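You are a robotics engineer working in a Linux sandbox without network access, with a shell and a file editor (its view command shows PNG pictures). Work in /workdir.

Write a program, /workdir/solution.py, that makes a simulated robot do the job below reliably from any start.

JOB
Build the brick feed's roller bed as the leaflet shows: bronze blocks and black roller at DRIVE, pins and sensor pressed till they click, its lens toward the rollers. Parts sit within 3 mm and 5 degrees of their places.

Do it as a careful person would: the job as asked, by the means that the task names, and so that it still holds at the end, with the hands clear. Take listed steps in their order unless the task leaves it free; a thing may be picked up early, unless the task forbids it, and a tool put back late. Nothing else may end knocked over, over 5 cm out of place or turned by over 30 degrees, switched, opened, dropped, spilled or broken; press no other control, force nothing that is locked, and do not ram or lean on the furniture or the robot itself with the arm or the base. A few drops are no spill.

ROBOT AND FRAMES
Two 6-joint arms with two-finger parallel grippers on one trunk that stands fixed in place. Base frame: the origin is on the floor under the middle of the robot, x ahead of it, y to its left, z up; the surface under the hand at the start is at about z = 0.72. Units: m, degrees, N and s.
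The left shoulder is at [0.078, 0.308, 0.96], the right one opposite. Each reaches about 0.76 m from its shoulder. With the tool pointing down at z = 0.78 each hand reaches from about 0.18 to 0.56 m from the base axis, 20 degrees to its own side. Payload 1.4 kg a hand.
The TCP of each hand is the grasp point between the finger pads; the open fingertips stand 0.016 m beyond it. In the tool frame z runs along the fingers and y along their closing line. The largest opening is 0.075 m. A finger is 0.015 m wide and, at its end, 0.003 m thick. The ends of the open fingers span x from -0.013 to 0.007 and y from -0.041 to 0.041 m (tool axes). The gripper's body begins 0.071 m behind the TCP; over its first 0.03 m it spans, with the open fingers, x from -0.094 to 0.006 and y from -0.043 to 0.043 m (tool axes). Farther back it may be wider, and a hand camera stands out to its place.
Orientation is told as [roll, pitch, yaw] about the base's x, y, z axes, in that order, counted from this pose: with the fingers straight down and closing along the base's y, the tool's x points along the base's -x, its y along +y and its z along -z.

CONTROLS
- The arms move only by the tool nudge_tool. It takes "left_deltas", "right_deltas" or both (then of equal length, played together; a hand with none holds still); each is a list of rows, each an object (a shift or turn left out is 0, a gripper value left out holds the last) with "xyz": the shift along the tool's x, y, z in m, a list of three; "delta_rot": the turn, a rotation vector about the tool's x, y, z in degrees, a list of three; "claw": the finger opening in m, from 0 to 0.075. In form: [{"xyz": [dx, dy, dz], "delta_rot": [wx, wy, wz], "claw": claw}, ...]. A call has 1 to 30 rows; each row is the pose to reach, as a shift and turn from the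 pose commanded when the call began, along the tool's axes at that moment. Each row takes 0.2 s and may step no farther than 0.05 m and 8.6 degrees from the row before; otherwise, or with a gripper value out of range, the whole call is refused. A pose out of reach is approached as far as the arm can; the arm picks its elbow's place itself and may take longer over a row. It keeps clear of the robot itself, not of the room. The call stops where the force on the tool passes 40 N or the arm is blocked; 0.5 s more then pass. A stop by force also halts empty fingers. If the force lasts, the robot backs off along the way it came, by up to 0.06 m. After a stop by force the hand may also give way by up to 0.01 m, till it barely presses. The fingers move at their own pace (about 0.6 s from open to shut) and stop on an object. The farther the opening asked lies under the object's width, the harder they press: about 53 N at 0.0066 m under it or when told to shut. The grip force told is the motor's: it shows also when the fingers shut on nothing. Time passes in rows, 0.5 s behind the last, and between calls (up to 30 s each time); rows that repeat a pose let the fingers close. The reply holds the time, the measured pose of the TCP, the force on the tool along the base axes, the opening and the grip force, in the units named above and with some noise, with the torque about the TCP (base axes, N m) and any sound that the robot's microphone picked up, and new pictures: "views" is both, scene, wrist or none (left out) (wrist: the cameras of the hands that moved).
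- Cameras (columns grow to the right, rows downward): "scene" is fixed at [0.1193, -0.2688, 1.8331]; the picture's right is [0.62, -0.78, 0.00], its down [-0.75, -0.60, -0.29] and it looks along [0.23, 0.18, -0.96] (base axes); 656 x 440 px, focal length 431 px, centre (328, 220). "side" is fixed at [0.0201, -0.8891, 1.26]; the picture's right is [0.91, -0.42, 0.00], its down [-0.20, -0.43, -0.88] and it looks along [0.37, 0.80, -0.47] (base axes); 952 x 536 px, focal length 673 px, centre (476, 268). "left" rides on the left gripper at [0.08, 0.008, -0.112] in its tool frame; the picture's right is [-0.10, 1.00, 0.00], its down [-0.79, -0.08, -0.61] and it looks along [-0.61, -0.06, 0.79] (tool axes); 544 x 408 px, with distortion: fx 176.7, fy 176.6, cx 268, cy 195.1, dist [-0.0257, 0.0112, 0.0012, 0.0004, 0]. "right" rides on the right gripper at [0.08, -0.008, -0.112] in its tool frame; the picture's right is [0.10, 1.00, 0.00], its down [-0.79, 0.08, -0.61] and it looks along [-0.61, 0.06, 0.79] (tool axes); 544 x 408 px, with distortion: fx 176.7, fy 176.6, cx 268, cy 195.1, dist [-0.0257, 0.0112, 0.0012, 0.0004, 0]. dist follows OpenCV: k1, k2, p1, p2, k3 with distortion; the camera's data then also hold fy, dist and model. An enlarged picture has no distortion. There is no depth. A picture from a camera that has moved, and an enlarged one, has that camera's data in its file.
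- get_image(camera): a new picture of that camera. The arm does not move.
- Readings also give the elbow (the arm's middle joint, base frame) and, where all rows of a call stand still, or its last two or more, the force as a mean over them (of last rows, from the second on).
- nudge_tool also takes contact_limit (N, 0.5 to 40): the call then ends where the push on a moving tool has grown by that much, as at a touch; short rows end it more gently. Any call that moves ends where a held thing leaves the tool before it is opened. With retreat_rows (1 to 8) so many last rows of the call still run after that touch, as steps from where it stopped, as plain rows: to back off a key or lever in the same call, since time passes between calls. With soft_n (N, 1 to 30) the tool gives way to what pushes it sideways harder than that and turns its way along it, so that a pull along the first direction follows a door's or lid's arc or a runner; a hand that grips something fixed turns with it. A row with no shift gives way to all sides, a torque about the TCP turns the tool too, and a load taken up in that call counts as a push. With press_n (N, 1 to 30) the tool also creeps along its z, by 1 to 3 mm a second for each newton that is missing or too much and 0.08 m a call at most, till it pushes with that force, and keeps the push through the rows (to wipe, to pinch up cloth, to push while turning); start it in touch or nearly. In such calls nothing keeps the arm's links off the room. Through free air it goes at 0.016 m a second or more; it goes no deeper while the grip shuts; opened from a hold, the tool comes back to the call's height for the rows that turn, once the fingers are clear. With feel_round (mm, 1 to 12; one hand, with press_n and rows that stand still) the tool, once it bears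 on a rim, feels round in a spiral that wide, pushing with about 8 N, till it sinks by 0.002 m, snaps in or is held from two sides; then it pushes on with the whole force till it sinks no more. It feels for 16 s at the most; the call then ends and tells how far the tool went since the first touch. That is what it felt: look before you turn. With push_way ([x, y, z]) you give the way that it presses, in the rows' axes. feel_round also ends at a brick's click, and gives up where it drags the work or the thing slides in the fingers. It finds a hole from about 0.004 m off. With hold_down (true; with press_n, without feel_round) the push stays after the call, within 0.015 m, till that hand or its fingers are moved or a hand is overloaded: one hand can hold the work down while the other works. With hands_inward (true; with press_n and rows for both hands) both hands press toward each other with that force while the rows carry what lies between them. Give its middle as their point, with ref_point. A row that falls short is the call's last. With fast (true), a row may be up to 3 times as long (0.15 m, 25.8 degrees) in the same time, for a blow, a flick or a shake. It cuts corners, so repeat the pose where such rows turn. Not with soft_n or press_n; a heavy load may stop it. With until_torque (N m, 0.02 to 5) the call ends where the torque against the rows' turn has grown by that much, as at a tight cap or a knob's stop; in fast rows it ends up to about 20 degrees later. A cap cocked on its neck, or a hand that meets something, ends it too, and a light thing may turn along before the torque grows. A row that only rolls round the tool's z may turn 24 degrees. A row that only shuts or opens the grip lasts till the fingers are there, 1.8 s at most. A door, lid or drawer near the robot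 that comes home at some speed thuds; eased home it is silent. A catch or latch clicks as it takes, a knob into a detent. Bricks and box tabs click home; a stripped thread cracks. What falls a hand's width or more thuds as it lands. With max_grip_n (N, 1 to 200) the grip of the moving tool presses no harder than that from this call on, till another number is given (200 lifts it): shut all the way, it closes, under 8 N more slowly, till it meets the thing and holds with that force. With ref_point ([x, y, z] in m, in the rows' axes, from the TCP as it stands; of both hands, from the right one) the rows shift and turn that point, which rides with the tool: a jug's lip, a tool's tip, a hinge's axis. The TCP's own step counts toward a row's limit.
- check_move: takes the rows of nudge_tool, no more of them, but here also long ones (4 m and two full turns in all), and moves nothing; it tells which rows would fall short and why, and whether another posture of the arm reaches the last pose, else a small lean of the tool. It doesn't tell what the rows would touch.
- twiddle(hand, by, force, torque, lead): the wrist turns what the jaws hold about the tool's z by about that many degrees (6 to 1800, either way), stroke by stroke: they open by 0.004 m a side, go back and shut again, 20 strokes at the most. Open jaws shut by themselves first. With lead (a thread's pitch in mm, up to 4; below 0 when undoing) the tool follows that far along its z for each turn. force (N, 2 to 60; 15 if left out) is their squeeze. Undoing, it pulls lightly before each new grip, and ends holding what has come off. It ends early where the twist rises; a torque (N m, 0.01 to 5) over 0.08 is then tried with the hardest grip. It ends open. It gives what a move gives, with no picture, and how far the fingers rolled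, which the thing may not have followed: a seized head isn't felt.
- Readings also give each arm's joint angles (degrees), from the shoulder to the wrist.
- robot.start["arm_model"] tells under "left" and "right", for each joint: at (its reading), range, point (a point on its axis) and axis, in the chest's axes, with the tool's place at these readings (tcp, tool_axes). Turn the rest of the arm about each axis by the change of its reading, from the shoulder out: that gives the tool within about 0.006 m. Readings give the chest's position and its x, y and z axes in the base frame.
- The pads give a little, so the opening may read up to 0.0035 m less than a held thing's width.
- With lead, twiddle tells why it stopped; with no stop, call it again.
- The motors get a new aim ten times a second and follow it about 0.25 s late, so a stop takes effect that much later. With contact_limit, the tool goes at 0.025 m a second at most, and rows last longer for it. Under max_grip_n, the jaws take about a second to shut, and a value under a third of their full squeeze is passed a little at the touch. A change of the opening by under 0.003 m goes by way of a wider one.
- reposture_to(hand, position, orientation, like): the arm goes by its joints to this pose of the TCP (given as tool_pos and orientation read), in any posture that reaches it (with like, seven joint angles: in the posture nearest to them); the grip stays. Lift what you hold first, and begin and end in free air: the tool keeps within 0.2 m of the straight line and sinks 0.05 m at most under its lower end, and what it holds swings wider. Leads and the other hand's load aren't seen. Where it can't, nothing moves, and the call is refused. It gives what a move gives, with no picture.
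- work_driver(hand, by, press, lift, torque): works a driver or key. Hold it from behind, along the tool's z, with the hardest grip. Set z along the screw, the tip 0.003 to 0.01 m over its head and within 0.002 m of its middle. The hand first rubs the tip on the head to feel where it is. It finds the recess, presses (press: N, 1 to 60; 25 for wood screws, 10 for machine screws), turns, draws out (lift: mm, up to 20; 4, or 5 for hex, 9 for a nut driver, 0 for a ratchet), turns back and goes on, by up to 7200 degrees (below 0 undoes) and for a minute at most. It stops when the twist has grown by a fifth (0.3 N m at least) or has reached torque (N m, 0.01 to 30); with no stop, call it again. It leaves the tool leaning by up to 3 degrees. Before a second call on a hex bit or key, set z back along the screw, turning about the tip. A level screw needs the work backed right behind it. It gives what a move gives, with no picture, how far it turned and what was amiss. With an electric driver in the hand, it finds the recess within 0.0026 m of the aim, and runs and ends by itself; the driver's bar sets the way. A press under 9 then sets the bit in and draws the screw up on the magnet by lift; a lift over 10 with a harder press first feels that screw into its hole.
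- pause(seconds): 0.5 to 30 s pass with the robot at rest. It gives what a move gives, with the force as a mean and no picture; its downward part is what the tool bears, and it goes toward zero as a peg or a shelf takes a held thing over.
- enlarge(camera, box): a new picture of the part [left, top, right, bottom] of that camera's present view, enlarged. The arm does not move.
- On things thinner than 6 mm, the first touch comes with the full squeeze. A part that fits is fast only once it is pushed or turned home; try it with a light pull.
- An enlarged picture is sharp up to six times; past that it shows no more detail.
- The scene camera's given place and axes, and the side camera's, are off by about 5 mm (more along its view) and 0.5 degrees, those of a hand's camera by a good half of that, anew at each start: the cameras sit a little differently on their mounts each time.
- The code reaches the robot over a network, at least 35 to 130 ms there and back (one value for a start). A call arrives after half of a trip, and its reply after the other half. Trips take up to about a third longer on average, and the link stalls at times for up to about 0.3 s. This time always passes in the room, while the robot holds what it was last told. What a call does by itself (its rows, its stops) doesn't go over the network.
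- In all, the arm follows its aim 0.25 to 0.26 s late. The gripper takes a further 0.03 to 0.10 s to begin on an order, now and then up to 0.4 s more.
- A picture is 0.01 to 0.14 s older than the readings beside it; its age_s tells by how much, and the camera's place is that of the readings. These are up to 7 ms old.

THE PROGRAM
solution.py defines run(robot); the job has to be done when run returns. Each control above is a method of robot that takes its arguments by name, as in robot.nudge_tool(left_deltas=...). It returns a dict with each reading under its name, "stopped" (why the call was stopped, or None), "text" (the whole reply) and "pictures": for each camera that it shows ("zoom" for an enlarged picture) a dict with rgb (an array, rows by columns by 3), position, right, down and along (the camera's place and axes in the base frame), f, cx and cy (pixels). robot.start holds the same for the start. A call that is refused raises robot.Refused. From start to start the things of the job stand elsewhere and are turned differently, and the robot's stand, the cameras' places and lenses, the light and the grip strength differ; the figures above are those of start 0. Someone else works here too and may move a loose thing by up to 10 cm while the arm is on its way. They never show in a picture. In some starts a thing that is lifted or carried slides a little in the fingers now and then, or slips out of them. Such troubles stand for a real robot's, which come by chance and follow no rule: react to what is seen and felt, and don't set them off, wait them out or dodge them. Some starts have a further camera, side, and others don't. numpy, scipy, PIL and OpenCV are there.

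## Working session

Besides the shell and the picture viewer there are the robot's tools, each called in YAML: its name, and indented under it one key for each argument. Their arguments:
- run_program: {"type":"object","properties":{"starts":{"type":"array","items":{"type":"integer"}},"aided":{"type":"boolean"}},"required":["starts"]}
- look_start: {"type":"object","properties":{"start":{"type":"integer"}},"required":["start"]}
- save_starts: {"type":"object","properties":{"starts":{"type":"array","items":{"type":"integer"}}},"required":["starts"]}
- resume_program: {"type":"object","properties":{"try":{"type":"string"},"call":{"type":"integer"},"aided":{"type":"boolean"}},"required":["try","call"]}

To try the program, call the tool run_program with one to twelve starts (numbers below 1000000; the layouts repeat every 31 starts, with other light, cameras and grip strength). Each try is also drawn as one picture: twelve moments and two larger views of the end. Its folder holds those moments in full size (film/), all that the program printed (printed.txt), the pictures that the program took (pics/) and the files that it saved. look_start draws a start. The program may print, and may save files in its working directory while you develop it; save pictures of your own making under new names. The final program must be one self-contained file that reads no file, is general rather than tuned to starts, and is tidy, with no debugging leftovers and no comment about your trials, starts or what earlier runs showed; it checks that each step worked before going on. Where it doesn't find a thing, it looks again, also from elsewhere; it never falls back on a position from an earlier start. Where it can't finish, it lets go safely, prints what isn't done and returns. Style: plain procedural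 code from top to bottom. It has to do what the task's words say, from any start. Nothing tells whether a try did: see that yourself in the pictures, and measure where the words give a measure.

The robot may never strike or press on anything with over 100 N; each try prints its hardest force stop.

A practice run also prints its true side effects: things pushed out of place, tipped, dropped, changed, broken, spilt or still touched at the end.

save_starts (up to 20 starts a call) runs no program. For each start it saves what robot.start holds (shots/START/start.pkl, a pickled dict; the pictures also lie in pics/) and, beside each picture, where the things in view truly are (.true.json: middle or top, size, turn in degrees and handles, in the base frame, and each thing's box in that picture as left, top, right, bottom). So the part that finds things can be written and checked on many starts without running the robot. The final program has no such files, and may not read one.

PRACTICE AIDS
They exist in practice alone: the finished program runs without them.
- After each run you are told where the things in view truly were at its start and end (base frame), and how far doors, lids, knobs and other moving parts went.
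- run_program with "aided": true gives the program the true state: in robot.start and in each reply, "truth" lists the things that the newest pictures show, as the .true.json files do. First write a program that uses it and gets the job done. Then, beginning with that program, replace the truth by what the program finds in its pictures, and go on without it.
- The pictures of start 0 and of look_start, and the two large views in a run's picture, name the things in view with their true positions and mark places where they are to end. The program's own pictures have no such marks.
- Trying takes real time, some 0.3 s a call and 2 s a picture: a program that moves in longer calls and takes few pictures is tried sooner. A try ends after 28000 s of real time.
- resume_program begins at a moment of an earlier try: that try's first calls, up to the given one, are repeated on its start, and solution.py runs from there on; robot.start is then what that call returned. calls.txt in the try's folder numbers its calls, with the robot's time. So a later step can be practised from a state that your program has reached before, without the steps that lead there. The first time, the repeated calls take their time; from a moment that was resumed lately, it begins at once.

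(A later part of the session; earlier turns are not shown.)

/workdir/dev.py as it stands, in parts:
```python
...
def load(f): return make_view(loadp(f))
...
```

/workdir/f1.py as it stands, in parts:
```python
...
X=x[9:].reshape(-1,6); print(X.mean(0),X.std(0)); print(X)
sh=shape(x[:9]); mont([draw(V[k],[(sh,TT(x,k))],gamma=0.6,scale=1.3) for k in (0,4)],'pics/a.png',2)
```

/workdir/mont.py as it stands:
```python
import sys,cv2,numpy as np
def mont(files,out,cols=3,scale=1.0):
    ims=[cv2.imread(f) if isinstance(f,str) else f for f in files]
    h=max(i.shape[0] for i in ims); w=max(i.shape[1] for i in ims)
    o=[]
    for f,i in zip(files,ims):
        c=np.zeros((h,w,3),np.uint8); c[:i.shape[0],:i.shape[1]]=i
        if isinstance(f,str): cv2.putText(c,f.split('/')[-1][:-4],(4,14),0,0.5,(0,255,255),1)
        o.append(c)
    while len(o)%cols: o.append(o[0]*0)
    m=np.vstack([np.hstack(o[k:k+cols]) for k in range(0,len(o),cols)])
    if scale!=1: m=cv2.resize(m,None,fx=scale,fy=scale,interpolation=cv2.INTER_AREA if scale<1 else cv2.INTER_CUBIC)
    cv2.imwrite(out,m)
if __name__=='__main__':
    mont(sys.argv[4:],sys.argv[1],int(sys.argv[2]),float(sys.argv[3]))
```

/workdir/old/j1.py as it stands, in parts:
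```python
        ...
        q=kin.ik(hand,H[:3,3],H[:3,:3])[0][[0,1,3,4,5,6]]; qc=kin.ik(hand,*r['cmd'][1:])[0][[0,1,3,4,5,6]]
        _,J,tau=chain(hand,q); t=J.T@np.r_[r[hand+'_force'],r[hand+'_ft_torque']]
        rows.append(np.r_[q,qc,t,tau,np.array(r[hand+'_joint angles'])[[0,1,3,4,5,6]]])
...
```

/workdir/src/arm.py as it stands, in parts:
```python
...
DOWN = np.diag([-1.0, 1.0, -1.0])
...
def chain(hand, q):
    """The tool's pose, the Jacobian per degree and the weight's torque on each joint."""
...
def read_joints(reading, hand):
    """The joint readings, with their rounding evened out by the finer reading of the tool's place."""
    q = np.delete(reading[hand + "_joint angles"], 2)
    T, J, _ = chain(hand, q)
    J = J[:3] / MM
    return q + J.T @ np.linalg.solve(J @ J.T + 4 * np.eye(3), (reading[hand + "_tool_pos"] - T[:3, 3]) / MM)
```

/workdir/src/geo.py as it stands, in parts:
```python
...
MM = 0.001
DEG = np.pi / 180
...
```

```bash
cd /workdir; grep -v ">" runs/010_start5/log.txt | head -30; tail -1 runs/010_start5/log.txt; cat > t2.py <<'E'
exec(open('dev.py').read())
hand,D=pickle.load(open('runs/010_start5/steps.pkl','rb'))
print(D[0][2])
im=np.full((640,1440,3),255,np.uint8)
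for n,j in enumerate((0,3,4,5,1,2)):
    d=[x for x in D if x[0]==j]; a=np.array([x[1][j] for x in d]); q=np.array([x[2][j] for x in d]); a0=a[0]
    ox,oy=480*(n%3),320*(n//3)+160; sc=80
    def pl(v,col,ks=None):
        ks=range(len(v)) if ks is None else ks
        for k,y in zip(ks,v): cv2.circle(im,(ox+20+14*k,int(oy-sc*y)),3,col,-1)
    pl(a-a.mean(),(160,160,160)); pl(q-q.mean(),(255,0,0))
    ks=[k for k,x in enumerate(d) if x[4] is not None]
    if ks:
        J=chain(hand,d[0][2])[1]; e=np.array([np.r_[d[k][4][:3,3]-d[k][3][:3,3],Rotation.from_matrix(d[k][4][:3,:3]@d[k][3][:3,:3].T).as_rotvec()] for k in ks]); W=np.r_[[1/MM]*3,[5/DEG]*3]
        t=((e-e.mean(0))*W)@(J[:,j]*W)/((J[:,j]*W)**2).sum(); pl(q[ks]-q.mean()+t,(0,0,255),ks)
        print(j+1,'resid',((e-e.mean(0)-np.outer(t,J[:,j]))/np.r_[[MM]*3,[DEG]*3]).std(0),'others moved',np.ptp([x[2] for x in d],axis=0))
    cv2.putText(im,'J%d'%(j+1),(ox+400,oy-130),0,0.8,(0,0,0),2)
    tau=np.array([chain(hand,x[2])[1].T/DEG@np.r_[x[5][hand+'_force'],x[5][hand+'_ft_torque']] for x in d])
    print('   K',np.polyfit(a-q,tau[:,j],1),'lag range',(a-q).min(),(a-q).max())
cv2.imwrite('pics/a.png',im)
E
python t2.py
```

```text
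3   see tips 0.96 [ 5.5 -1.7  1.8  0.  -0.3  0.2]
7   see tips 0.96 [ 2.9 -0.9 -0.2 -0.1 -0.  -0. ]
22   see frame 0.91 [ 6.6 17.7  9.   1.5 -1.5  0.5]
24   see frame 0.93 [ 2.3 -3.8  0.5 -0.3 -0.3 -0.1]
26   see frame 0.49 [-3.8  2.3 -1.7 -0.   0.3  0.1]
28   see frame 0.91 [-1.   1.2  1.4  0.2 -0.1  0. ]
30   see block 0.90 [ 0.3  2.1 -2.2 -0.3  0.2  0.2]
32   see block 0.89 [-0.2  0.3  0.2  0.   0.2  0.2]
38   see block 0.85 [ 0.5 -0.9  0.6  0.3  0.3 -0.3]
38 grasp miss [-0.5 -0.2  1.4 -0.1  0.3 -0. ]
41   see block 0.87 [ 0.7  0.1  0.1 -3.  -2.8  0.1]
44   see block 0.85 [-0.6  0.7 -0.  -0.   0.7  0.1]
45   see frame 0.83 [ 3.3  1.5  1.7  0.3 -0.7 -0.4]
45   see block 0.93 [ 0.7  0.1 -0.4  0.2 -2.6  0. ]
45 aim miss [-7.4  2.4 -7.8 -0.2 -0.3  1.4]
297 end 588.46
297 end 588.46
[ 24.85  61.19  50.51  31.32 103.59  19.  ]
1 resid [0.34 0.17 0.42 0.04 0.11 0.04] others moved [1.49 0.87 1.41 1.06 0.43 0.3 ]
   K [-0.72 -0.04] lag range -0.2629447913371621 0.21771631163975158
4 resid [0.13 0.24 0.22 0.04 0.02 0.04] others moved [0.24 0.18 1.74 2.44 0.13 0.01]
   K [-0.11  0.23] lag range -1.3359806737509459 0.1528960513199209
5 resid [0.17 0.28 0.15 0.05 0.04 0.04] others moved [0.19 0.07 0.87 0.94 1.52 0.3 ]
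   K [-0.03  0.02] lag range -0.4992920049773346 0.6484389216810911
6 resid [0.17 0.31 0.14 0.03 0.03 0.03] others moved [0.28 0.15 0.73 0.88 0.42 1.9 ]
   K [-0.07 -0.04] lag range -0.5407679980047995 0.5619455091652732
   K [-0.07  0.5 ] lag range -1.624276553062252 0.5226103527461206
   K [-0.57  0.49] lag range -0.6601930241601579 0.49567150980357155
```

View /workdir/pics/a.png

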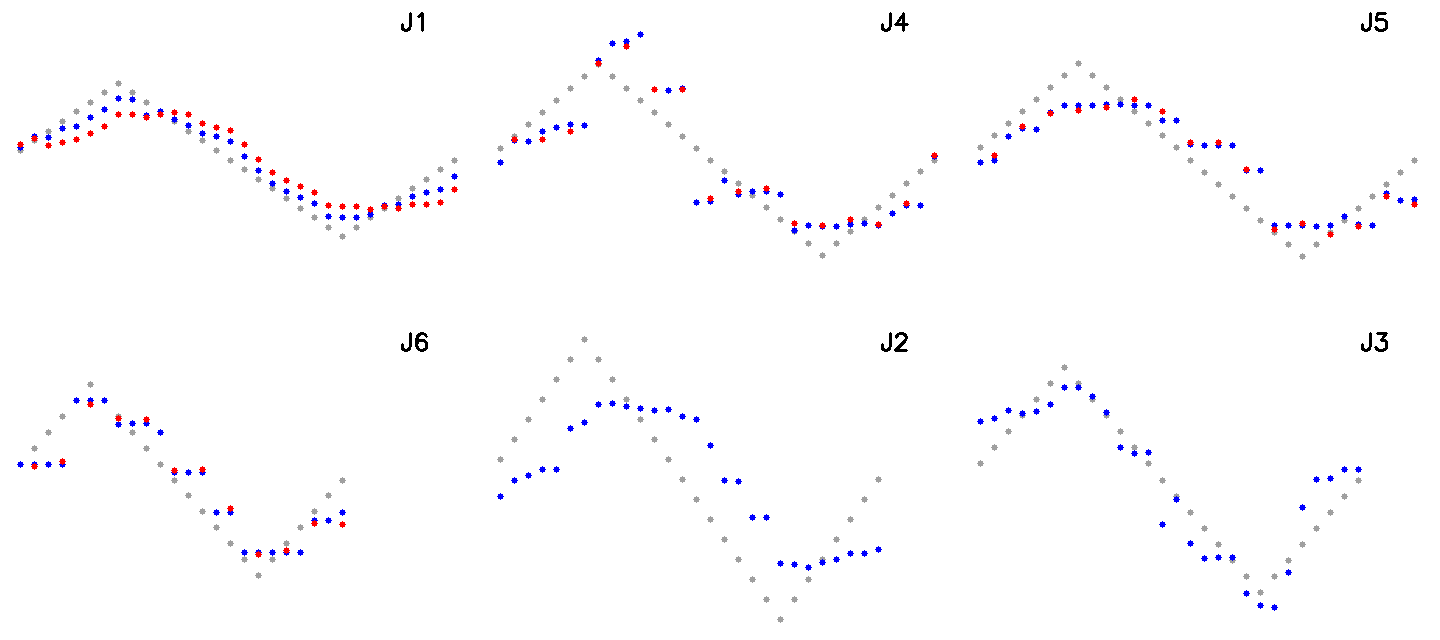

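```bash
cd /workdir; cat > t2.py <<'E'
exec(open('dev.py').read())
hand,D=pickle.load(open('runs/010_start5/steps.pkl','rb'))
a0=D[0][1]; T0=chain(hand,a0)[0]
for j,a,q,T,e,r in D[20:80]:
    print(j+1,'%.1f'%r['time'],'%.2f'%(a-a0)[j],q-a0,'tcp-cmd',(chain(hand,q)[0][:3,3]-chain(hand,a)[0][:3,3])/MM,np.array(r[hand+'_force']),np.array(r[hand+'_ft_torque']))
E
python t2.py
```

```text
1 119.0 -0.72 [-0.56 -0.26  0.49  0.7  -0.05 -0.06] tcp-cmd [-4.51 -0.05 -1.73] [-2.6 -1.4 -0.4] [ 0.01 -0.02 -0.01]
1 120.5 -0.84 [-0.63 -0.01 -0.11  0.92 -0.03 -0.07] tcp-cmd [-3.55  0.88 -0.96] [-5.2 -1.7 -0.8] [ 0.01 -0.02  0.01]
1 121.8 -0.96 [-0.79  0.15 -0.5   1.11 -0.04 -0.06] tcp-cmd [-2.84  0.76 -0.62] [-1.3  0.3 -0.2] [ 0.05  0.01 -0.01]
1 123.2 -1.08 [-0.82  0.18 -0.56  1.14 -0.04 -0.06] tcp-cmd [-3.09  1.78 -0.52] [-0.2  0.3 -1. ] [-0.02  0.02  0.  ]
1 124.6 -0.96 [-0.81  0.18 -0.6   1.19 -0.04 -0.06] tcp-cmd [-2.68  0.65 -0.4 ] [ 1.9  0.9 -0.2] [0.01 0.01 0.  ]
1 126.0 -0.84 [-0.77  0.21 -0.62  1.21 -0.05 -0.06] tcp-cmd [-2.46 -0.15 -0.64] [-1.4 -0.5 -0.3] [ 0.02  0.   -0.01]
1 127.4 -0.72 [-0.66  0.23 -0.6   1.22 -0.05  0.04] tcp-cmd [-2.58 -0.24 -1.03] [-1.6 -0.9 -0.6] [0.05 0.01 0.05]
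1 128.8 -0.60 [-0.65  0.23 -0.61  1.2  -0.16 -0.06] tcp-cmd [-2.12 -1.05 -0.93] [-0.4  0.  -1. ] [-0.02  0.02  0.02]
1 130.1 -0.48 [-0.55  0.26 -0.62  1.18 -0.06  0.05] tcp-cmd [-1.88 -1.46 -1.11] [-0.2  0.4 -0.2] [-0.02  0.02 -0.02]
1 131.5 -0.36 [-0.5   0.26 -0.62  1.18 -0.05  0.04] tcp-cmd [-1.61 -2.14 -1.11] [ 1.1  0.1 -0.3] [ 0.   -0.02  0.01]
1 132.9 -0.24 [-0.46  0.25 -0.59  1.21 -0.05  0.04] tcp-cmd [-1.48 -3.03 -1.22] [ 0.9 -0.3  0. ] [ 0.01 -0.03  0.04]
1 134.5 -0.12 [-0.3   0.31  0.67  0.49 -0.04 -0.06] tcp-cmd [-4.32 -4.01 -8.34] [-4.  -1.7 -1.7] [ 0.04 -0.01  0.01]
4 135.9 0.15 [-0.28  0.26  0.59  0.49 -0.05 -0.06] tcp-cmd [-3.51 -3.39 -7.12] [ 2.   1.1 -0.2] [ 0.02  0.03 -0.01]
4 136.8 0.30 [-0.28  0.24  0.47  0.77 -0.05 -0.06] tcp-cmd [-3.41 -3.26 -6.33] [ 1.7  0.4 -1.5] [ 0.   -0.01  0.  ]
4 138.2 0.45 [-0.27  0.27  0.46  0.76 -0.05 -0.05] tcp-cmd [-2.92 -2.94 -6.23] [-0.2 -0.8 -1.4] [-0.04  0.03  0.02]
4 139.1 0.60 [-0.24  0.31  0.76  0.88 -0.06 -0.06] tcp-cmd [-4.26 -3.2  -8.47] [-4.6 -2.2 -0.8] [ 0.02 -0.01 -0.03]
4 140.5 0.75 [-0.24  0.26  0.72  0.93 -0.06 -0.06] tcp-cmd [-3.61 -2.94 -7.48] [ 0.1  0.3 -0.2] [-0.03  0.02 -0.03]
4 141.3 0.90 [-0.22  0.29  0.74  0.97 -0.03 -0.07] tcp-cmd [-3.44 -2.75 -7.74] [-3.4 -1.7 -1.6] [ 0.   -0.03 -0.01]
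4 142.7 1.05 [-0.26  0.25  0.74  0.95 -0.05 -0.06] tcp-cmd [-2.65 -2.75 -7.02] [ 0.1  0.  -2. ] [ 0.01  0.   -0.02]
4 143.5 1.20 [-0.41  0.3   0.39  1.77 -0.14 -0.06] tcp-cmd [-3.14 -4.44 -6.6 ] [-2.5 -0.9 -1.1] [-0.02 -0.01 -0.01]
4 145.0 1.05 [-0.32  0.32  0.01  1.99 -0.14 -0.06] tcp-cmd [-3.25 -3.46 -5.07] [-5.2 -2.9 -2. ] [ 0.   -0.01 -0.03]
4 145.8 0.90 [-0.25  0.29 -0.18  2.01 -0.16 -0.06] tcp-cmd [-3.32 -2.61 -3.98] [-1.  -1.2 -1.5] [-0.01  0.02 -0.01]
4 147.2 0.75 [-0.29  0.34 -0.62  2.09 -0.14 -0.06] tcp-cmd [-2.26 -2.64 -2.18] [ 2.2  1.1 -0.2] [0.02 0.05 0.02]
4 148.0 0.60 [-0.3   0.35 -0.1   1.4  -0.14 -0.06] tcp-cmd [-2.46 -2.87 -4.56] [1.9 1.5 0.1] [-0.01  0.   -0.01]
4 149.4 0.45 [-0.27  0.38 -0.1   1.4  -0.15 -0.06] tcp-cmd [-3.18 -2.82 -5.14] [ 1.6  0.8 -1.2] [0.01 0.03 0.02]
4 150.2 0.30 [-0.21  0.39 -0.08  1.41 -0.04 -0.06] tcp-cmd [-3.98 -2.83 -5.63] [-2.2 -0.9 -0.3] [-0.01  0.05  0.  ]
4 151.5 0.15 [-0.28  0.4   1.07 -0.   -0.14 -0.06] tcp-cmd [ -4.09  -3.38 -10.55] [ 2.2  0.4 -0.9] [-0.02  0.    0.  ]
4 152.3 0.00 [-0.28  0.39  1.11  0.   -0.15 -0.06] tcp-cmd [ -4.81  -3.62 -11.01] [-0.7 -0.1 -0.9] [-0.04  0.02 -0.07]
4 153.7 -0.15 [-0.28  0.4   0.79  0.27 -0.15 -0.06] tcp-cmd [-4.96 -3.67 -9.98] [-2.1 -1.3 -0.3] [-0.02 -0.04 -0.01]
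4 154.5 -0.30 [-0.24  0.36  0.8   0.1  -0.13 -0.06] tcp-cmd [-4.94 -3.27 -9.51] [-0.2 -0.6 -1.4] [ 0.01 -0.01  0.01]
4 155.9 -0.45 [-0.28  0.35  0.72  0.13 -0.15 -0.06] tcp-cmd [-5.1  -3.81 -9.32] [-1.6 -0.2 -0.4] [0.   0.01 0.01]
4 156.7 -0.60 [-0.25  0.33  0.71  0.13 -0.15 -0.06] tcp-cmd [-5.61 -3.65 -9.32] [-1.5 -0.6 -1.1] [-0.02  0.03 -0.03]
4 158.1 -0.75 [-0.26  0.38  0.3   0.09 -0.13 -0.06] tcp-cmd [-4.39 -3.27 -7.49] [-3.5 -1.6 -2. ] [ 0.01 -0.02  0.02]
4 158.9 -0.90 [-0.28  0.37  0.24 -0.36 -0.14 -0.06] tcp-cmd [-3.02 -2.91 -6.51] [ 1.8  0.8 -0.1] [-0.04  0.01 -0.02]
4 160.2 -1.05 [-0.28  0.36  0.3  -0.3  -0.15 -0.06] tcp-cmd [-3.97 -3.26 -7.2 ] [-1.8 -0.6 -0.5] [0.   0.01 0.  ]
4 161.0 -1.20 [-0.28  0.35  0.29 -0.3  -0.15 -0.06] tcp-cmd [-4.38 -3.49 -7.31] [-1.5 -0.6 -1.4] [-0.01  0.   -0.02]
4 162.4 -1.05 [-0.28  0.35  0.29 -0.3  -0.15 -0.06] tcp-cmd [-3.88 -3.26 -7.01] [-0.7 -0.5 -0.3] [ 0.02 -0.02 -0.01]
4 163.2 -0.90 [-0.22  0.37  0.22 -0.28 -0.14 -0.06] tcp-cmd [-3.45 -2.4  -6.5 ] [ 0.   0.1 -0.3] [0.01 0.02 0.01]
4 164.5 -0.75 [-0.23  0.37  0.23 -0.28 -0.13 -0.06] tcp-cmd [-2.95 -2.27 -6.3 ] [ 0.6 -0.2 -1.6] [ 0.    0.02 -0.03]
4 165.3 -0.60 [-0.17  0.36  0.3  -0.3  -0.05 -0.06] tcp-cmd [-2.75 -1.76 -6.2 ] [ 1.   0.1 -0.2] [0.02 0.01 0.  ]
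4 166.7 -0.45 [-0.27  0.42  0.79 -0.14 -0.16 -0.05] tcp-cmd [-4.6  -3.45 -9.96] [-3.9 -2.5 -1.2] [ 0.05 -0.04  0.01]
4 167.4 -0.30 [-0.19  0.39  0.77 -0.05 -0.05 -0.06] tcp-cmd [-4.49 -2.81 -9.38] [ 0.8 -0.2 -1.1] [ 0.01  0.01 -0.01]
4 168.8 -0.15 [-0.19  0.39  0.77 -0.05 -0.05 -0.06] tcp-cmd [-3.98 -2.58 -9.08] [ 0.4 -0.1 -1.3] [ 0.03  0.02 -0.02]
4 169.6 0.00 [-0.24  0.38  0.38  0.57 -0.13 -0.06] tcp-cmd [-3.86 -2.82 -7.4 ] [-2.6 -1.4 -1. ] [ 0.03 -0.01  0.02]
5 170.9 0.15 [-0.26  0.35  0.35  0.55 -0.16 -0.15] tcp-cmd [-3.7  -2.54 -6.96] [ 1.4  0.6 -0.5] [-0.01 -0.02  0.01]
5 171.7 0.30 [-0.25  0.37  0.36  0.55 -0.13 -0.06] tcp-cmd [-3.96 -2.   -7.31] [-0.7 -0.8 -0.6] [0. 0. 0.]
5 173.2 0.45 [-0.33  0.37  0.52  0.42  0.16 -0.06] tcp-cmd [-3.72 -3.27 -7.99] [-3.1 -2.4 -0.7] [ 0.03 -0.03  0.  ]
5 174.0 0.60 [-0.21  0.37  0.5   0.4   0.26 -0.06] tcp-cmd [-4.08 -1.87 -7.84] [-1.1 -1.5 -1.3] [ 0.01 -0.02  0.  ]
5 175.3 0.75 [-0.26  0.36  0.5   0.4   0.24 -0.06] tcp-cmd [-4.01 -1.88 -7.8 ] [-0.1 -0.4 -0.7] [ 0.04  0.01 -0.01]
5 176.2 0.90 [-0.31  0.37  0.6   0.39  0.46  0.04] tcp-cmd [-4.16 -2.66 -8.46] [-3.3 -1.4 -1.3] [ 0.01 -0.05  0.  ]
5 177.6 1.05 [-0.27  0.37  0.51  0.41  0.55  0.04] tcp-cmd [-4.08 -2.05 -8.02] [ 1.8  0.7 -0.6] [ 0.03  0.02 -0.04]
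5 178.3 1.20 [-0.28  0.33  0.78  0.1   0.55  0.04] tcp-cmd [-4.12 -1.64 -8.79] [ 1.6  1.1 -1. ] [ 0.01  0.   -0.02]
5 179.7 1.05 [-0.28  0.34  0.78  0.09  0.55  0.04] tcp-cmd [-3.99 -2.05 -8.83] [ 2.8  1.5 -0.2] [0.02 0.04 0.01]
5 180.5 0.90 [-0.22  0.35  0.79  0.1   0.56  0.04] tcp-cmd [-4.16 -1.95 -8.87] [ 0.  -0.3 -1.3] [ 0.04  0.01 -0.01]
5 181.9 0.75 [-0.2   0.33  0.4   0.72  0.56  0.04] tcp-cmd [-4.59 -2.36 -7.32] [-2.9 -1.3 -1.1] [0.03 0.   0.  ]
5 182.7 0.60 [-0.16  0.31  0.38  0.7   0.55  0.04] tcp-cmd [-4.46 -2.28 -6.96] [-1.8 -1.  -0.2] [ 0.01 -0.01 -0.03]
5 184.1 0.45 [-0.16  0.33  0.32  0.74  0.55  0.04] tcp-cmd [-4.28 -2.68 -6.81] [-2.2 -1.5 -1.2] [ 0.    0.03 -0.01]
5 184.9 0.30 [-0.22  0.33  0.3   0.72  0.37  0.04] tcp-cmd [-3.87 -3.17 -6.65] [-1.4 -0.3 -0.5] [-0.04  0.    0.01]
5 186.2 0.15 [-0.2   0.33  0.29  0.71  0.36  0.14] tcp-cmd [-3.74 -3.2  -6.49] [ 0.  -0.3 -0.8] [-0.02  0.02  0.  ]
5 187.0 0.00 [-0.21  0.36  0.29  0.59  0.06 -0.06] tcp-cmd [-3.52 -2.91 -6.71] [ 1.8  0.6 -1.4] [0.03 0.02 0.  ]
```

```bash
cd /workdir; cat src/geo.py src/arm.py > solution.py; cat >> solution.py <<'E'
def run(robot):
    f=open('log.txt','w',buffering=1); np.set_printoptions(suppress=True,linewidth=200,precision=2)
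    h='right'; q0=read_joints(robot.start,h); p0=np.array(robot.start[h+'_tool_pos'])
    def rp(q):
        T=chain(h,q)[0]
        return robot.reposture_to(hand=h,position=T[:3,3].tolist(),orientation=Rotation.from_matrix(T[:3,:3]@DOWN).as_euler('xyz',degrees=True).tolist(),like=np.insert(q,2,0).tolist())
    a=q0+[0,-1,-0.5,0,0,0]
    for name,n,fn in (('rp',8,lambda k:rp(a)),('pause',5,lambda k:robot.pause(seconds=1)),('zero1',10,lambda k:robot.nudge_tool(right_deltas=[{'xyz':[0,0,0]}])),
        ('zero6',6,lambda k:robot.nudge_tool(right_deltas=[{}]*6)),('tiny',8,lambda k:robot.nudge_tool(right_deltas=[{'xyz':[0,1e-5,0]}])),
        ('tinyback',8,lambda k:robot.nudge_tool(right_deltas=[{'xyz':[0,3e-4,0]},{},{},{}])),
        ('rp4',14,lambda k:rp(a+np.eye(6)[3]*0.2*(7-abs(k-7))))):
        for k in range(n):
            try: r=fn(k)
            except robot.Refused as e: print(name,e,file=f); break
            print(name,'%.1f'%r['time'],read_joints(r,h)-a,(np.array(r[h+'_tool_pos'])-p0)*1000,np.array(r[h+'_force']),r.get(h+'_mean force',''),file=f)
E
```

```text
(no output)
```

resume_program:
  try: "010_start5"
  call: 43

```text
start 5: the program ran to its end; ended at 152 s after 59 calls; force stops 0; side effects: rb block2 is still touched; picture: runs/011_start5/film.png
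truly, at the start (base frame, m): bronze bearing block middle [0.37, 0.114, 0.733], turned 22.0 degrees; bronze bearing block middle [0.363, 0.031, 0.733], turned -136.0 degrees; nylon bearing block middle [0.446, 0.146, 0.733], turned 26.0 degrees; nylon bearing block middle [0.497, 0.121, 0.733], turned 91.0 degrees; nylon bearing block middle [0.541, 0.154, 0.733], turned -93.0 degrees; nylon bearing block middle [0.601, 0.115, 0.733], turned -23.0 degrees; nylon bearing block middle [0.714, 0.228, 0.733], turned 130.0 degrees; nylon bearing block middle [0.553, 0.105, 0.733], turned -67.0 degrees; drive roller middle [0.46, -0.431, 0.74], turned 180.0 degrees; steel roller middle [0.527, -0.425, 0.74], turned 180.0 degrees; steel roller middle [0.593, -0.425, 0.74], turned 180.0 degrees; steel roller middle [0.66, -0.425, 0.74], turned 180.0 degrees; keeper bar middle [0.56, 0.055, 0.733], turned 0.0 degrees; keeper bar middle [0.541, 0.006, 0.733], turned -2.0 degrees; lock pin middle [0.352, -0.081, 0.728], turned -52.0 degrees; lock pin middle [0.342, -0.113, 0.728], turned 89.0 degrees
truly, at the end (base frame, m): bronze bearing block middle [0.37, 0.114, 0.733], turned 22.0 degrees; bronze bearing block middle [0.629, -0.069, 0.819], turned 91.0 degrees; nylon bearing block middle [0.446, 0.146, 0.733], turned 26.0 degrees; nylon bearing block middle [0.497, 0.121, 0.733], turned 91.0 degrees; nylon bearing block middle [0.541, 0.154, 0.733], turned -93.0 degrees; nylon bearing block middle [0.601, 0.115, 0.733], turned -23.0 degrees; nylon bearing block middle [0.714, 0.228, 0.733], turned 130.0 degrees; nylon bearing block middle [0.553, 0.105, 0.733], turned -67.0 degrees; drive roller middle [0.46, -0.431, 0.74], turned 180.0 degrees; steel roller middle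 [0.527, -0.425, 0.74], turned 180.0 degrees; steel roller middle [0.593, -0.425, 0.74], turned 180.0 degrees; steel roller middle [0.66, -0.425, 0.74], turned 180.0 degrees; keeper bar middle [0.56, 0.055, 0.733], turned 0.0 degrees; keeper bar middle [0.541, 0.006, 0.733], turned -2.0 degrees; lock pin middle [0.352, -0.081, 0.728], turned -52.0 degrees; lock pin middle [0.342, -0.113, 0.728], turned 89.0 degrees
```

```bash
cd /workdir; cat runs/011_start5/log.txt
```

```text
rp 91.3 [ 0.17  0.88 -0.28  1.38 -0.02 -0.09] [-2.1  1.   3.4] [ 0.8  0.3 -1.8] 
rp 92.1 [ 0.07  0.89 -0.27  1.29 -0.02 -0.09] [-1.5  0.2  3.4] [ 0.1  0.2 -0.7] 
rp 92.9 [ 0.07  0.89 -0.27  1.29 -0.02 -0.09] [-1.5  0.2  3.4] [-0.1 -0.4 -1.5] 
rp 93.7 [ 0.07  0.89 -0.27  1.29 -0.02 -0.09] [-1.5  0.2  3.4] [-0.1  0.3 -1. ] 
rp 94.5 [ 0.07  0.88 -0.27  1.3  -0.02 -0.09] [-1.5  0.2  3.5] [ 0.7  0.4 -1.2] 
rp 95.2 [ 0.07  0.88 -0.27  1.3  -0.02 -0.09] [-1.5  0.2  3.5] [ 0.6 -0.1 -1.4] 
rp 96.0 [ 0.07  0.89 -0.28  1.28 -0.02 -0.09] [-1.4  0.2  3.5] [-0.7  0.5 -0.9] 
rp 96.8 [ 0.07  0.89 -0.28  1.28 -0.02 -0.09] [-1.4  0.2  3.5] [0.  0.2 0.2] 
pause 98.4 [ 0.07  0.88 -0.28  1.29 -0.02 -0.09] [-1.4  0.2  3.6] [-0.3 -0.8 -1.2] [-0.11, 0.0, -1.1]
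pause 100.0 [ 0.07  0.87 -0.28  1.29 -0.02 -0.09] [-1.4  0.2  3.7] [ 0.4 -1.1 -1.1] [-0.03, 0.2, -0.93]
pause 101.5 [ 0.07  0.88 -0.29  1.28 -0.02 -0.09] [-1.3  0.2  3.7] [-0.8  0.6 -0.1] [-0.1, 0.16, -1.1]
pause 103.1 [ 0.07  0.88 -0.29  1.28 -0.02 -0.09] [-1.3  0.2  3.7] [ 1.4 -0.1 -1.6] [0.19, 0.07, -1.14]
pause 104.7 [ 0.07  0.87 -0.29  1.28 -0.02 -0.09] [-1.3  0.2  3.8] [ 0.  -0.4 -1.2] [-0.13, 0.07, -1.09]
zero1 105.5 [ 0.07  0.87 -0.29  1.28 -0.02 -0.09] [-1.3  0.2  3.8] [ 0.  -0.2 -0.4] [0.16, 0.42, -1.42]
zero1 106.2 [ 0.07  0.87 -0.29  1.28 -0.02 -0.09] [-1.3  0.2  3.8] [-0.1  0.  -0.9] [0.04, -0.31, -1.05]
zero1 107.0 [ 0.07  0.86 -0.29  1.28 -0.02 -0.09] [-1.3  0.2  3.9] [-0.5  0.  -0.5] [0.12, 0.25, -0.88]
zero1 107.8 [ 0.06  0.87 -0.3   1.27 -0.02 -0.09] [-1.2  0.2  3.9] [ 0.   1.2 -0.8] [0.09, -0.03, -1.0]
zero1 108.6 [ 0.06  0.87 -0.3   1.27 -0.02 -0.09] [-1.2  0.2  3.9] [-0.4 -0.1 -1.1] [0.26, 0.13, -0.87]
zero1 109.3 [ 0.06  0.87 -0.3   1.27 -0.02 -0.09] [-1.2  0.2  3.9] [ 0.7 -0.1 -0.1] [0.01, 0.3, -1.03]
zero1 110.1 [ 0.05  0.84 -0.3   1.28 -0.02 -0.09] [-1.1  0.1  4.2] [-0.5 -0.4 -1.8] [0.08, 0.18, -1.07]
zero1 110.9 [ 0.05  0.84 -0.3   1.28 -0.02 -0.09] [-1.1  0.1  4.2] [-0.7  0.5 -0.9] [0.26, -0.05, -1.05]
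zero1 111.7 [ 0.05  0.87 -0.36  1.31 -0.02 -0.1 ] [-1.1  0.1  4.2] [ 0.7 -0.2 -1.5] [-0.2, -0.11, -0.98]
zero1 112.5 [ 0.05  0.87 -0.36  1.31 -0.02 -0.1 ] [-1.1  0.1  4.2] [ 0.2  1.5 -1. ] [0.14, 0.0, -1.11]
zero6 114.3 [ 0.05  0.87 -0.37  1.3  -0.02 -0.1 ] [-1.   0.1  4.3] [-0.1  0.7 -1. ] [-0.11, 0.08, -0.93]
zero6 116.0 [ 0.05  0.87 -0.37  1.3  -0.02 -0.1 ] [-1.   0.1  4.3] [ 0.4  0.2 -0.3] [0.28, 0.15, -1.05]
zero6 117.8 [ 0.05  0.86 -0.37  1.31 -0.02 -0.1 ] [-1.   0.1  4.4] [ 0.5  0.6 -1.4] [0.08, 0.23, -0.97]
zero6 119.6 [ 0.05  0.86 -0.37  1.31 -0.02 -0.1 ] [-1.   0.1  4.4] [ 0.3 -0.2 -0.9] [0.26, 0.05, -1.03]
zero6 121.4 [ 0.05  0.86 -0.37  1.31 -0.02 -0.1 ] [-1.   0.1  4.4] [-0.3  0.2 -1.8] [0.09, -0.13, -0.99]
zero6 123.2 [ 0.05  0.86 -0.38  1.29 -0.02 -0.1 ] [-0.9  0.2  4.5] [-1.6  0.9 -1.4] [-0.21, 0.18, -1.01]
tiny 123.9 [ 0.05  0.86 -0.38  1.29 -0.02 -0.1 ] [-0.9  0.2  4.5] [-0.3 -0.8 -1.1] [0.15, 0.21, -1.04]
tiny 124.7 [ 0.05  0.86 -0.38  1.29 -0.02 -0.1 ] [-0.9  0.2  4.5] [ 0.3 -0.2 -0.6] [0.18, -0.15, -1.25]
tiny 125.5 [ 0.05  0.86 -0.38  1.29 -0.02 -0.1 ] [-0.9  0.2  4.5] [ 1.   0.2 -1.3] [0.19, 0.12, -1.37]
tiny 126.3 [ 0.05  0.85 -0.38  1.3  -0.02 -0.1 ] [-0.9  0.2  4.6] [ 0.6  0.2 -1.3] [0.0, 0.35, -1.03]
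tiny 127.1 [ 0.05  0.85 -0.38  1.3  -0.02 -0.1 ] [-0.9  0.2  4.6] [-0.4  0.4 -0.9] [0.01, -0.26, -1.01]
tiny 127.8 [ 0.05  0.85 -0.38  1.3  -0.02 -0.1 ] [-0.9  0.2  4.6] [-0.5 -1.1 -1.4] [-0.1, 0.24, -1.42]
tiny 128.6 [ 0.05  0.85 -0.38  1.3  -0.02 -0.1 ] [-0.9  0.2  4.6] [-0.4  0.3 -1.4] [-0.05, 0.06, -0.95]
tiny 129.4 [ 0.05  0.85 -0.38  1.3  -0.02 -0.1 ] [-0.9  0.2  4.6] [ 0.1  0.9 -0.7] [0.07, -0.02, -1.02]
tinyback 130.8 [ 0.01  0.89  0.3   0.56 -0.01 -0.1 ] [-0.9 -0.4  1.2] [ 2.8  2.2 -1.2] [3.63, 1.94, -1.14]
tinyback 132.2 [ 0.01  0.9   0.31  0.57 -0.01 -0.1 ] [-1.  -0.4  1.1] [ 2.6  0.1 -1. ] [2.59, 1.15, -0.81]
tinyback 133.6 [ 0.02  0.87  0.37  0.54 -0.01 -0.09] [-1.1 -0.3  1.1] [ 1.1  1.  -1.5] [1.23, 0.87, -1.15]
tinyback 134.9 [ 0.02  0.87  0.37  0.54 -0.01 -0.09] [-1.1 -0.3  1.1] [ 1.2  0.  -1.1] [0.63, 0.97, -1.05]
tinyback 136.3 [ 0.02  0.87  0.37  0.54 -0.01 -0.09] [-1.1 -0.3  1.1] [ 0.9  0.9 -0.7] [1.43, 0.49, -1.17]
tinyback 137.7 [ 0.01  0.85  0.38  0.55 -0.01 -0.09] [-1.1 -0.4  1.2] [ 1.3  0.8 -0.5] [0.93, 0.63, -0.99]
tinyback 139.1 [ 0.01  0.85  0.38  0.55 -0.01 -0.09] [-1.1 -0.4  1.2] [ 1.4  0.8 -0.4] [0.82, 0.9, -0.73]
tinyback 140.5 [ 0.04  0.84  0.37  0.55 -0.02 -0.09] [-1.2 -0.1  1.3] [ 0.   0.5 -1.3] [0.63, 0.23, -1.37]
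rp4 141.2 [ 0.04  0.85  0.37  0.54 -0.02 -0.09] [-1.1 -0.1  1.3] [ 0.   0.1 -0.8] 
rp4 142.0 [-0.05  0.77  0.56  0.32 -0.02 -0.09] [-0.6 -0.9  1.3] [ 5.5  3.1 -1.4] 
rp4 142.8 [ 0.03  0.72  0.99  0.28 -0.01 -0.1 ] [-2.5 -0.8 -0.8] [-0.3  1.1 -0.8] 
rp4 143.6 [ 0.    0.76  0.99  0.86 -0.21 -0.1 ] [-4.6 -1.5 -2.3] [-3.7 -3.2 -2. ] 
rp4 144.4 [-0.02  0.71  0.88  0.87 -0.23 -0.09] [-4.1 -1.4 -1.2] [ 0.7  0.7 -0.3] 
rp4 145.2 [-0.01  0.73  0.89  0.88 -0.23 -0.09] [-4.2 -1.4 -1.4] [ 0.2  0.3 -1.4] 
rp4 146.0 [ 0.02  0.69  0.17  2.13 -0.21 -0.09] [-5.6 -1.8  1.1] [-1.9 -0.6 -2. ] 
rp4 146.7 [-0.01  0.69  0.13  2.09 -0.23 -0.09] [-5.3 -1.9  1.4] [ 0.7  0.4 -1. ] 
rp4 147.5 [ 0.04  0.67  0.11  2.08 -0.22  0.11] [-5.3 -1.2  1.8] [ 0.2  0.5 -0.5] 
rp4 148.3 [ 0.04  0.67 -0.    2.07 -0.21  0.01] [-4.8 -1.1  2.5] [-2.8 -1.  -1.5] 
rp4 149.1 [-0.07  0.64 -0.09  1.89 -0.31  0.  ] [-3.5 -1.4  3.7] [ 2.8  1.2 -1.5] 
rp4 149.9 [ 0.01  0.68 -0.07  1.49 -0.24  0.01] [-2.5 -0.2  3.9] [0.8 0.4 0.1] 
rp4 150.7 [-0.02  0.66 -0.    1.47 -0.23  0.01] [-2.5 -0.6  3.8] [ 0.1  0.  -1.7] 
rp4 151.5 [-0.02  0.69 -0.09  1.27 -0.23  0.01] [-1.5 -0.2  4.4] [ 1.2  0.4 -0.7] 
```

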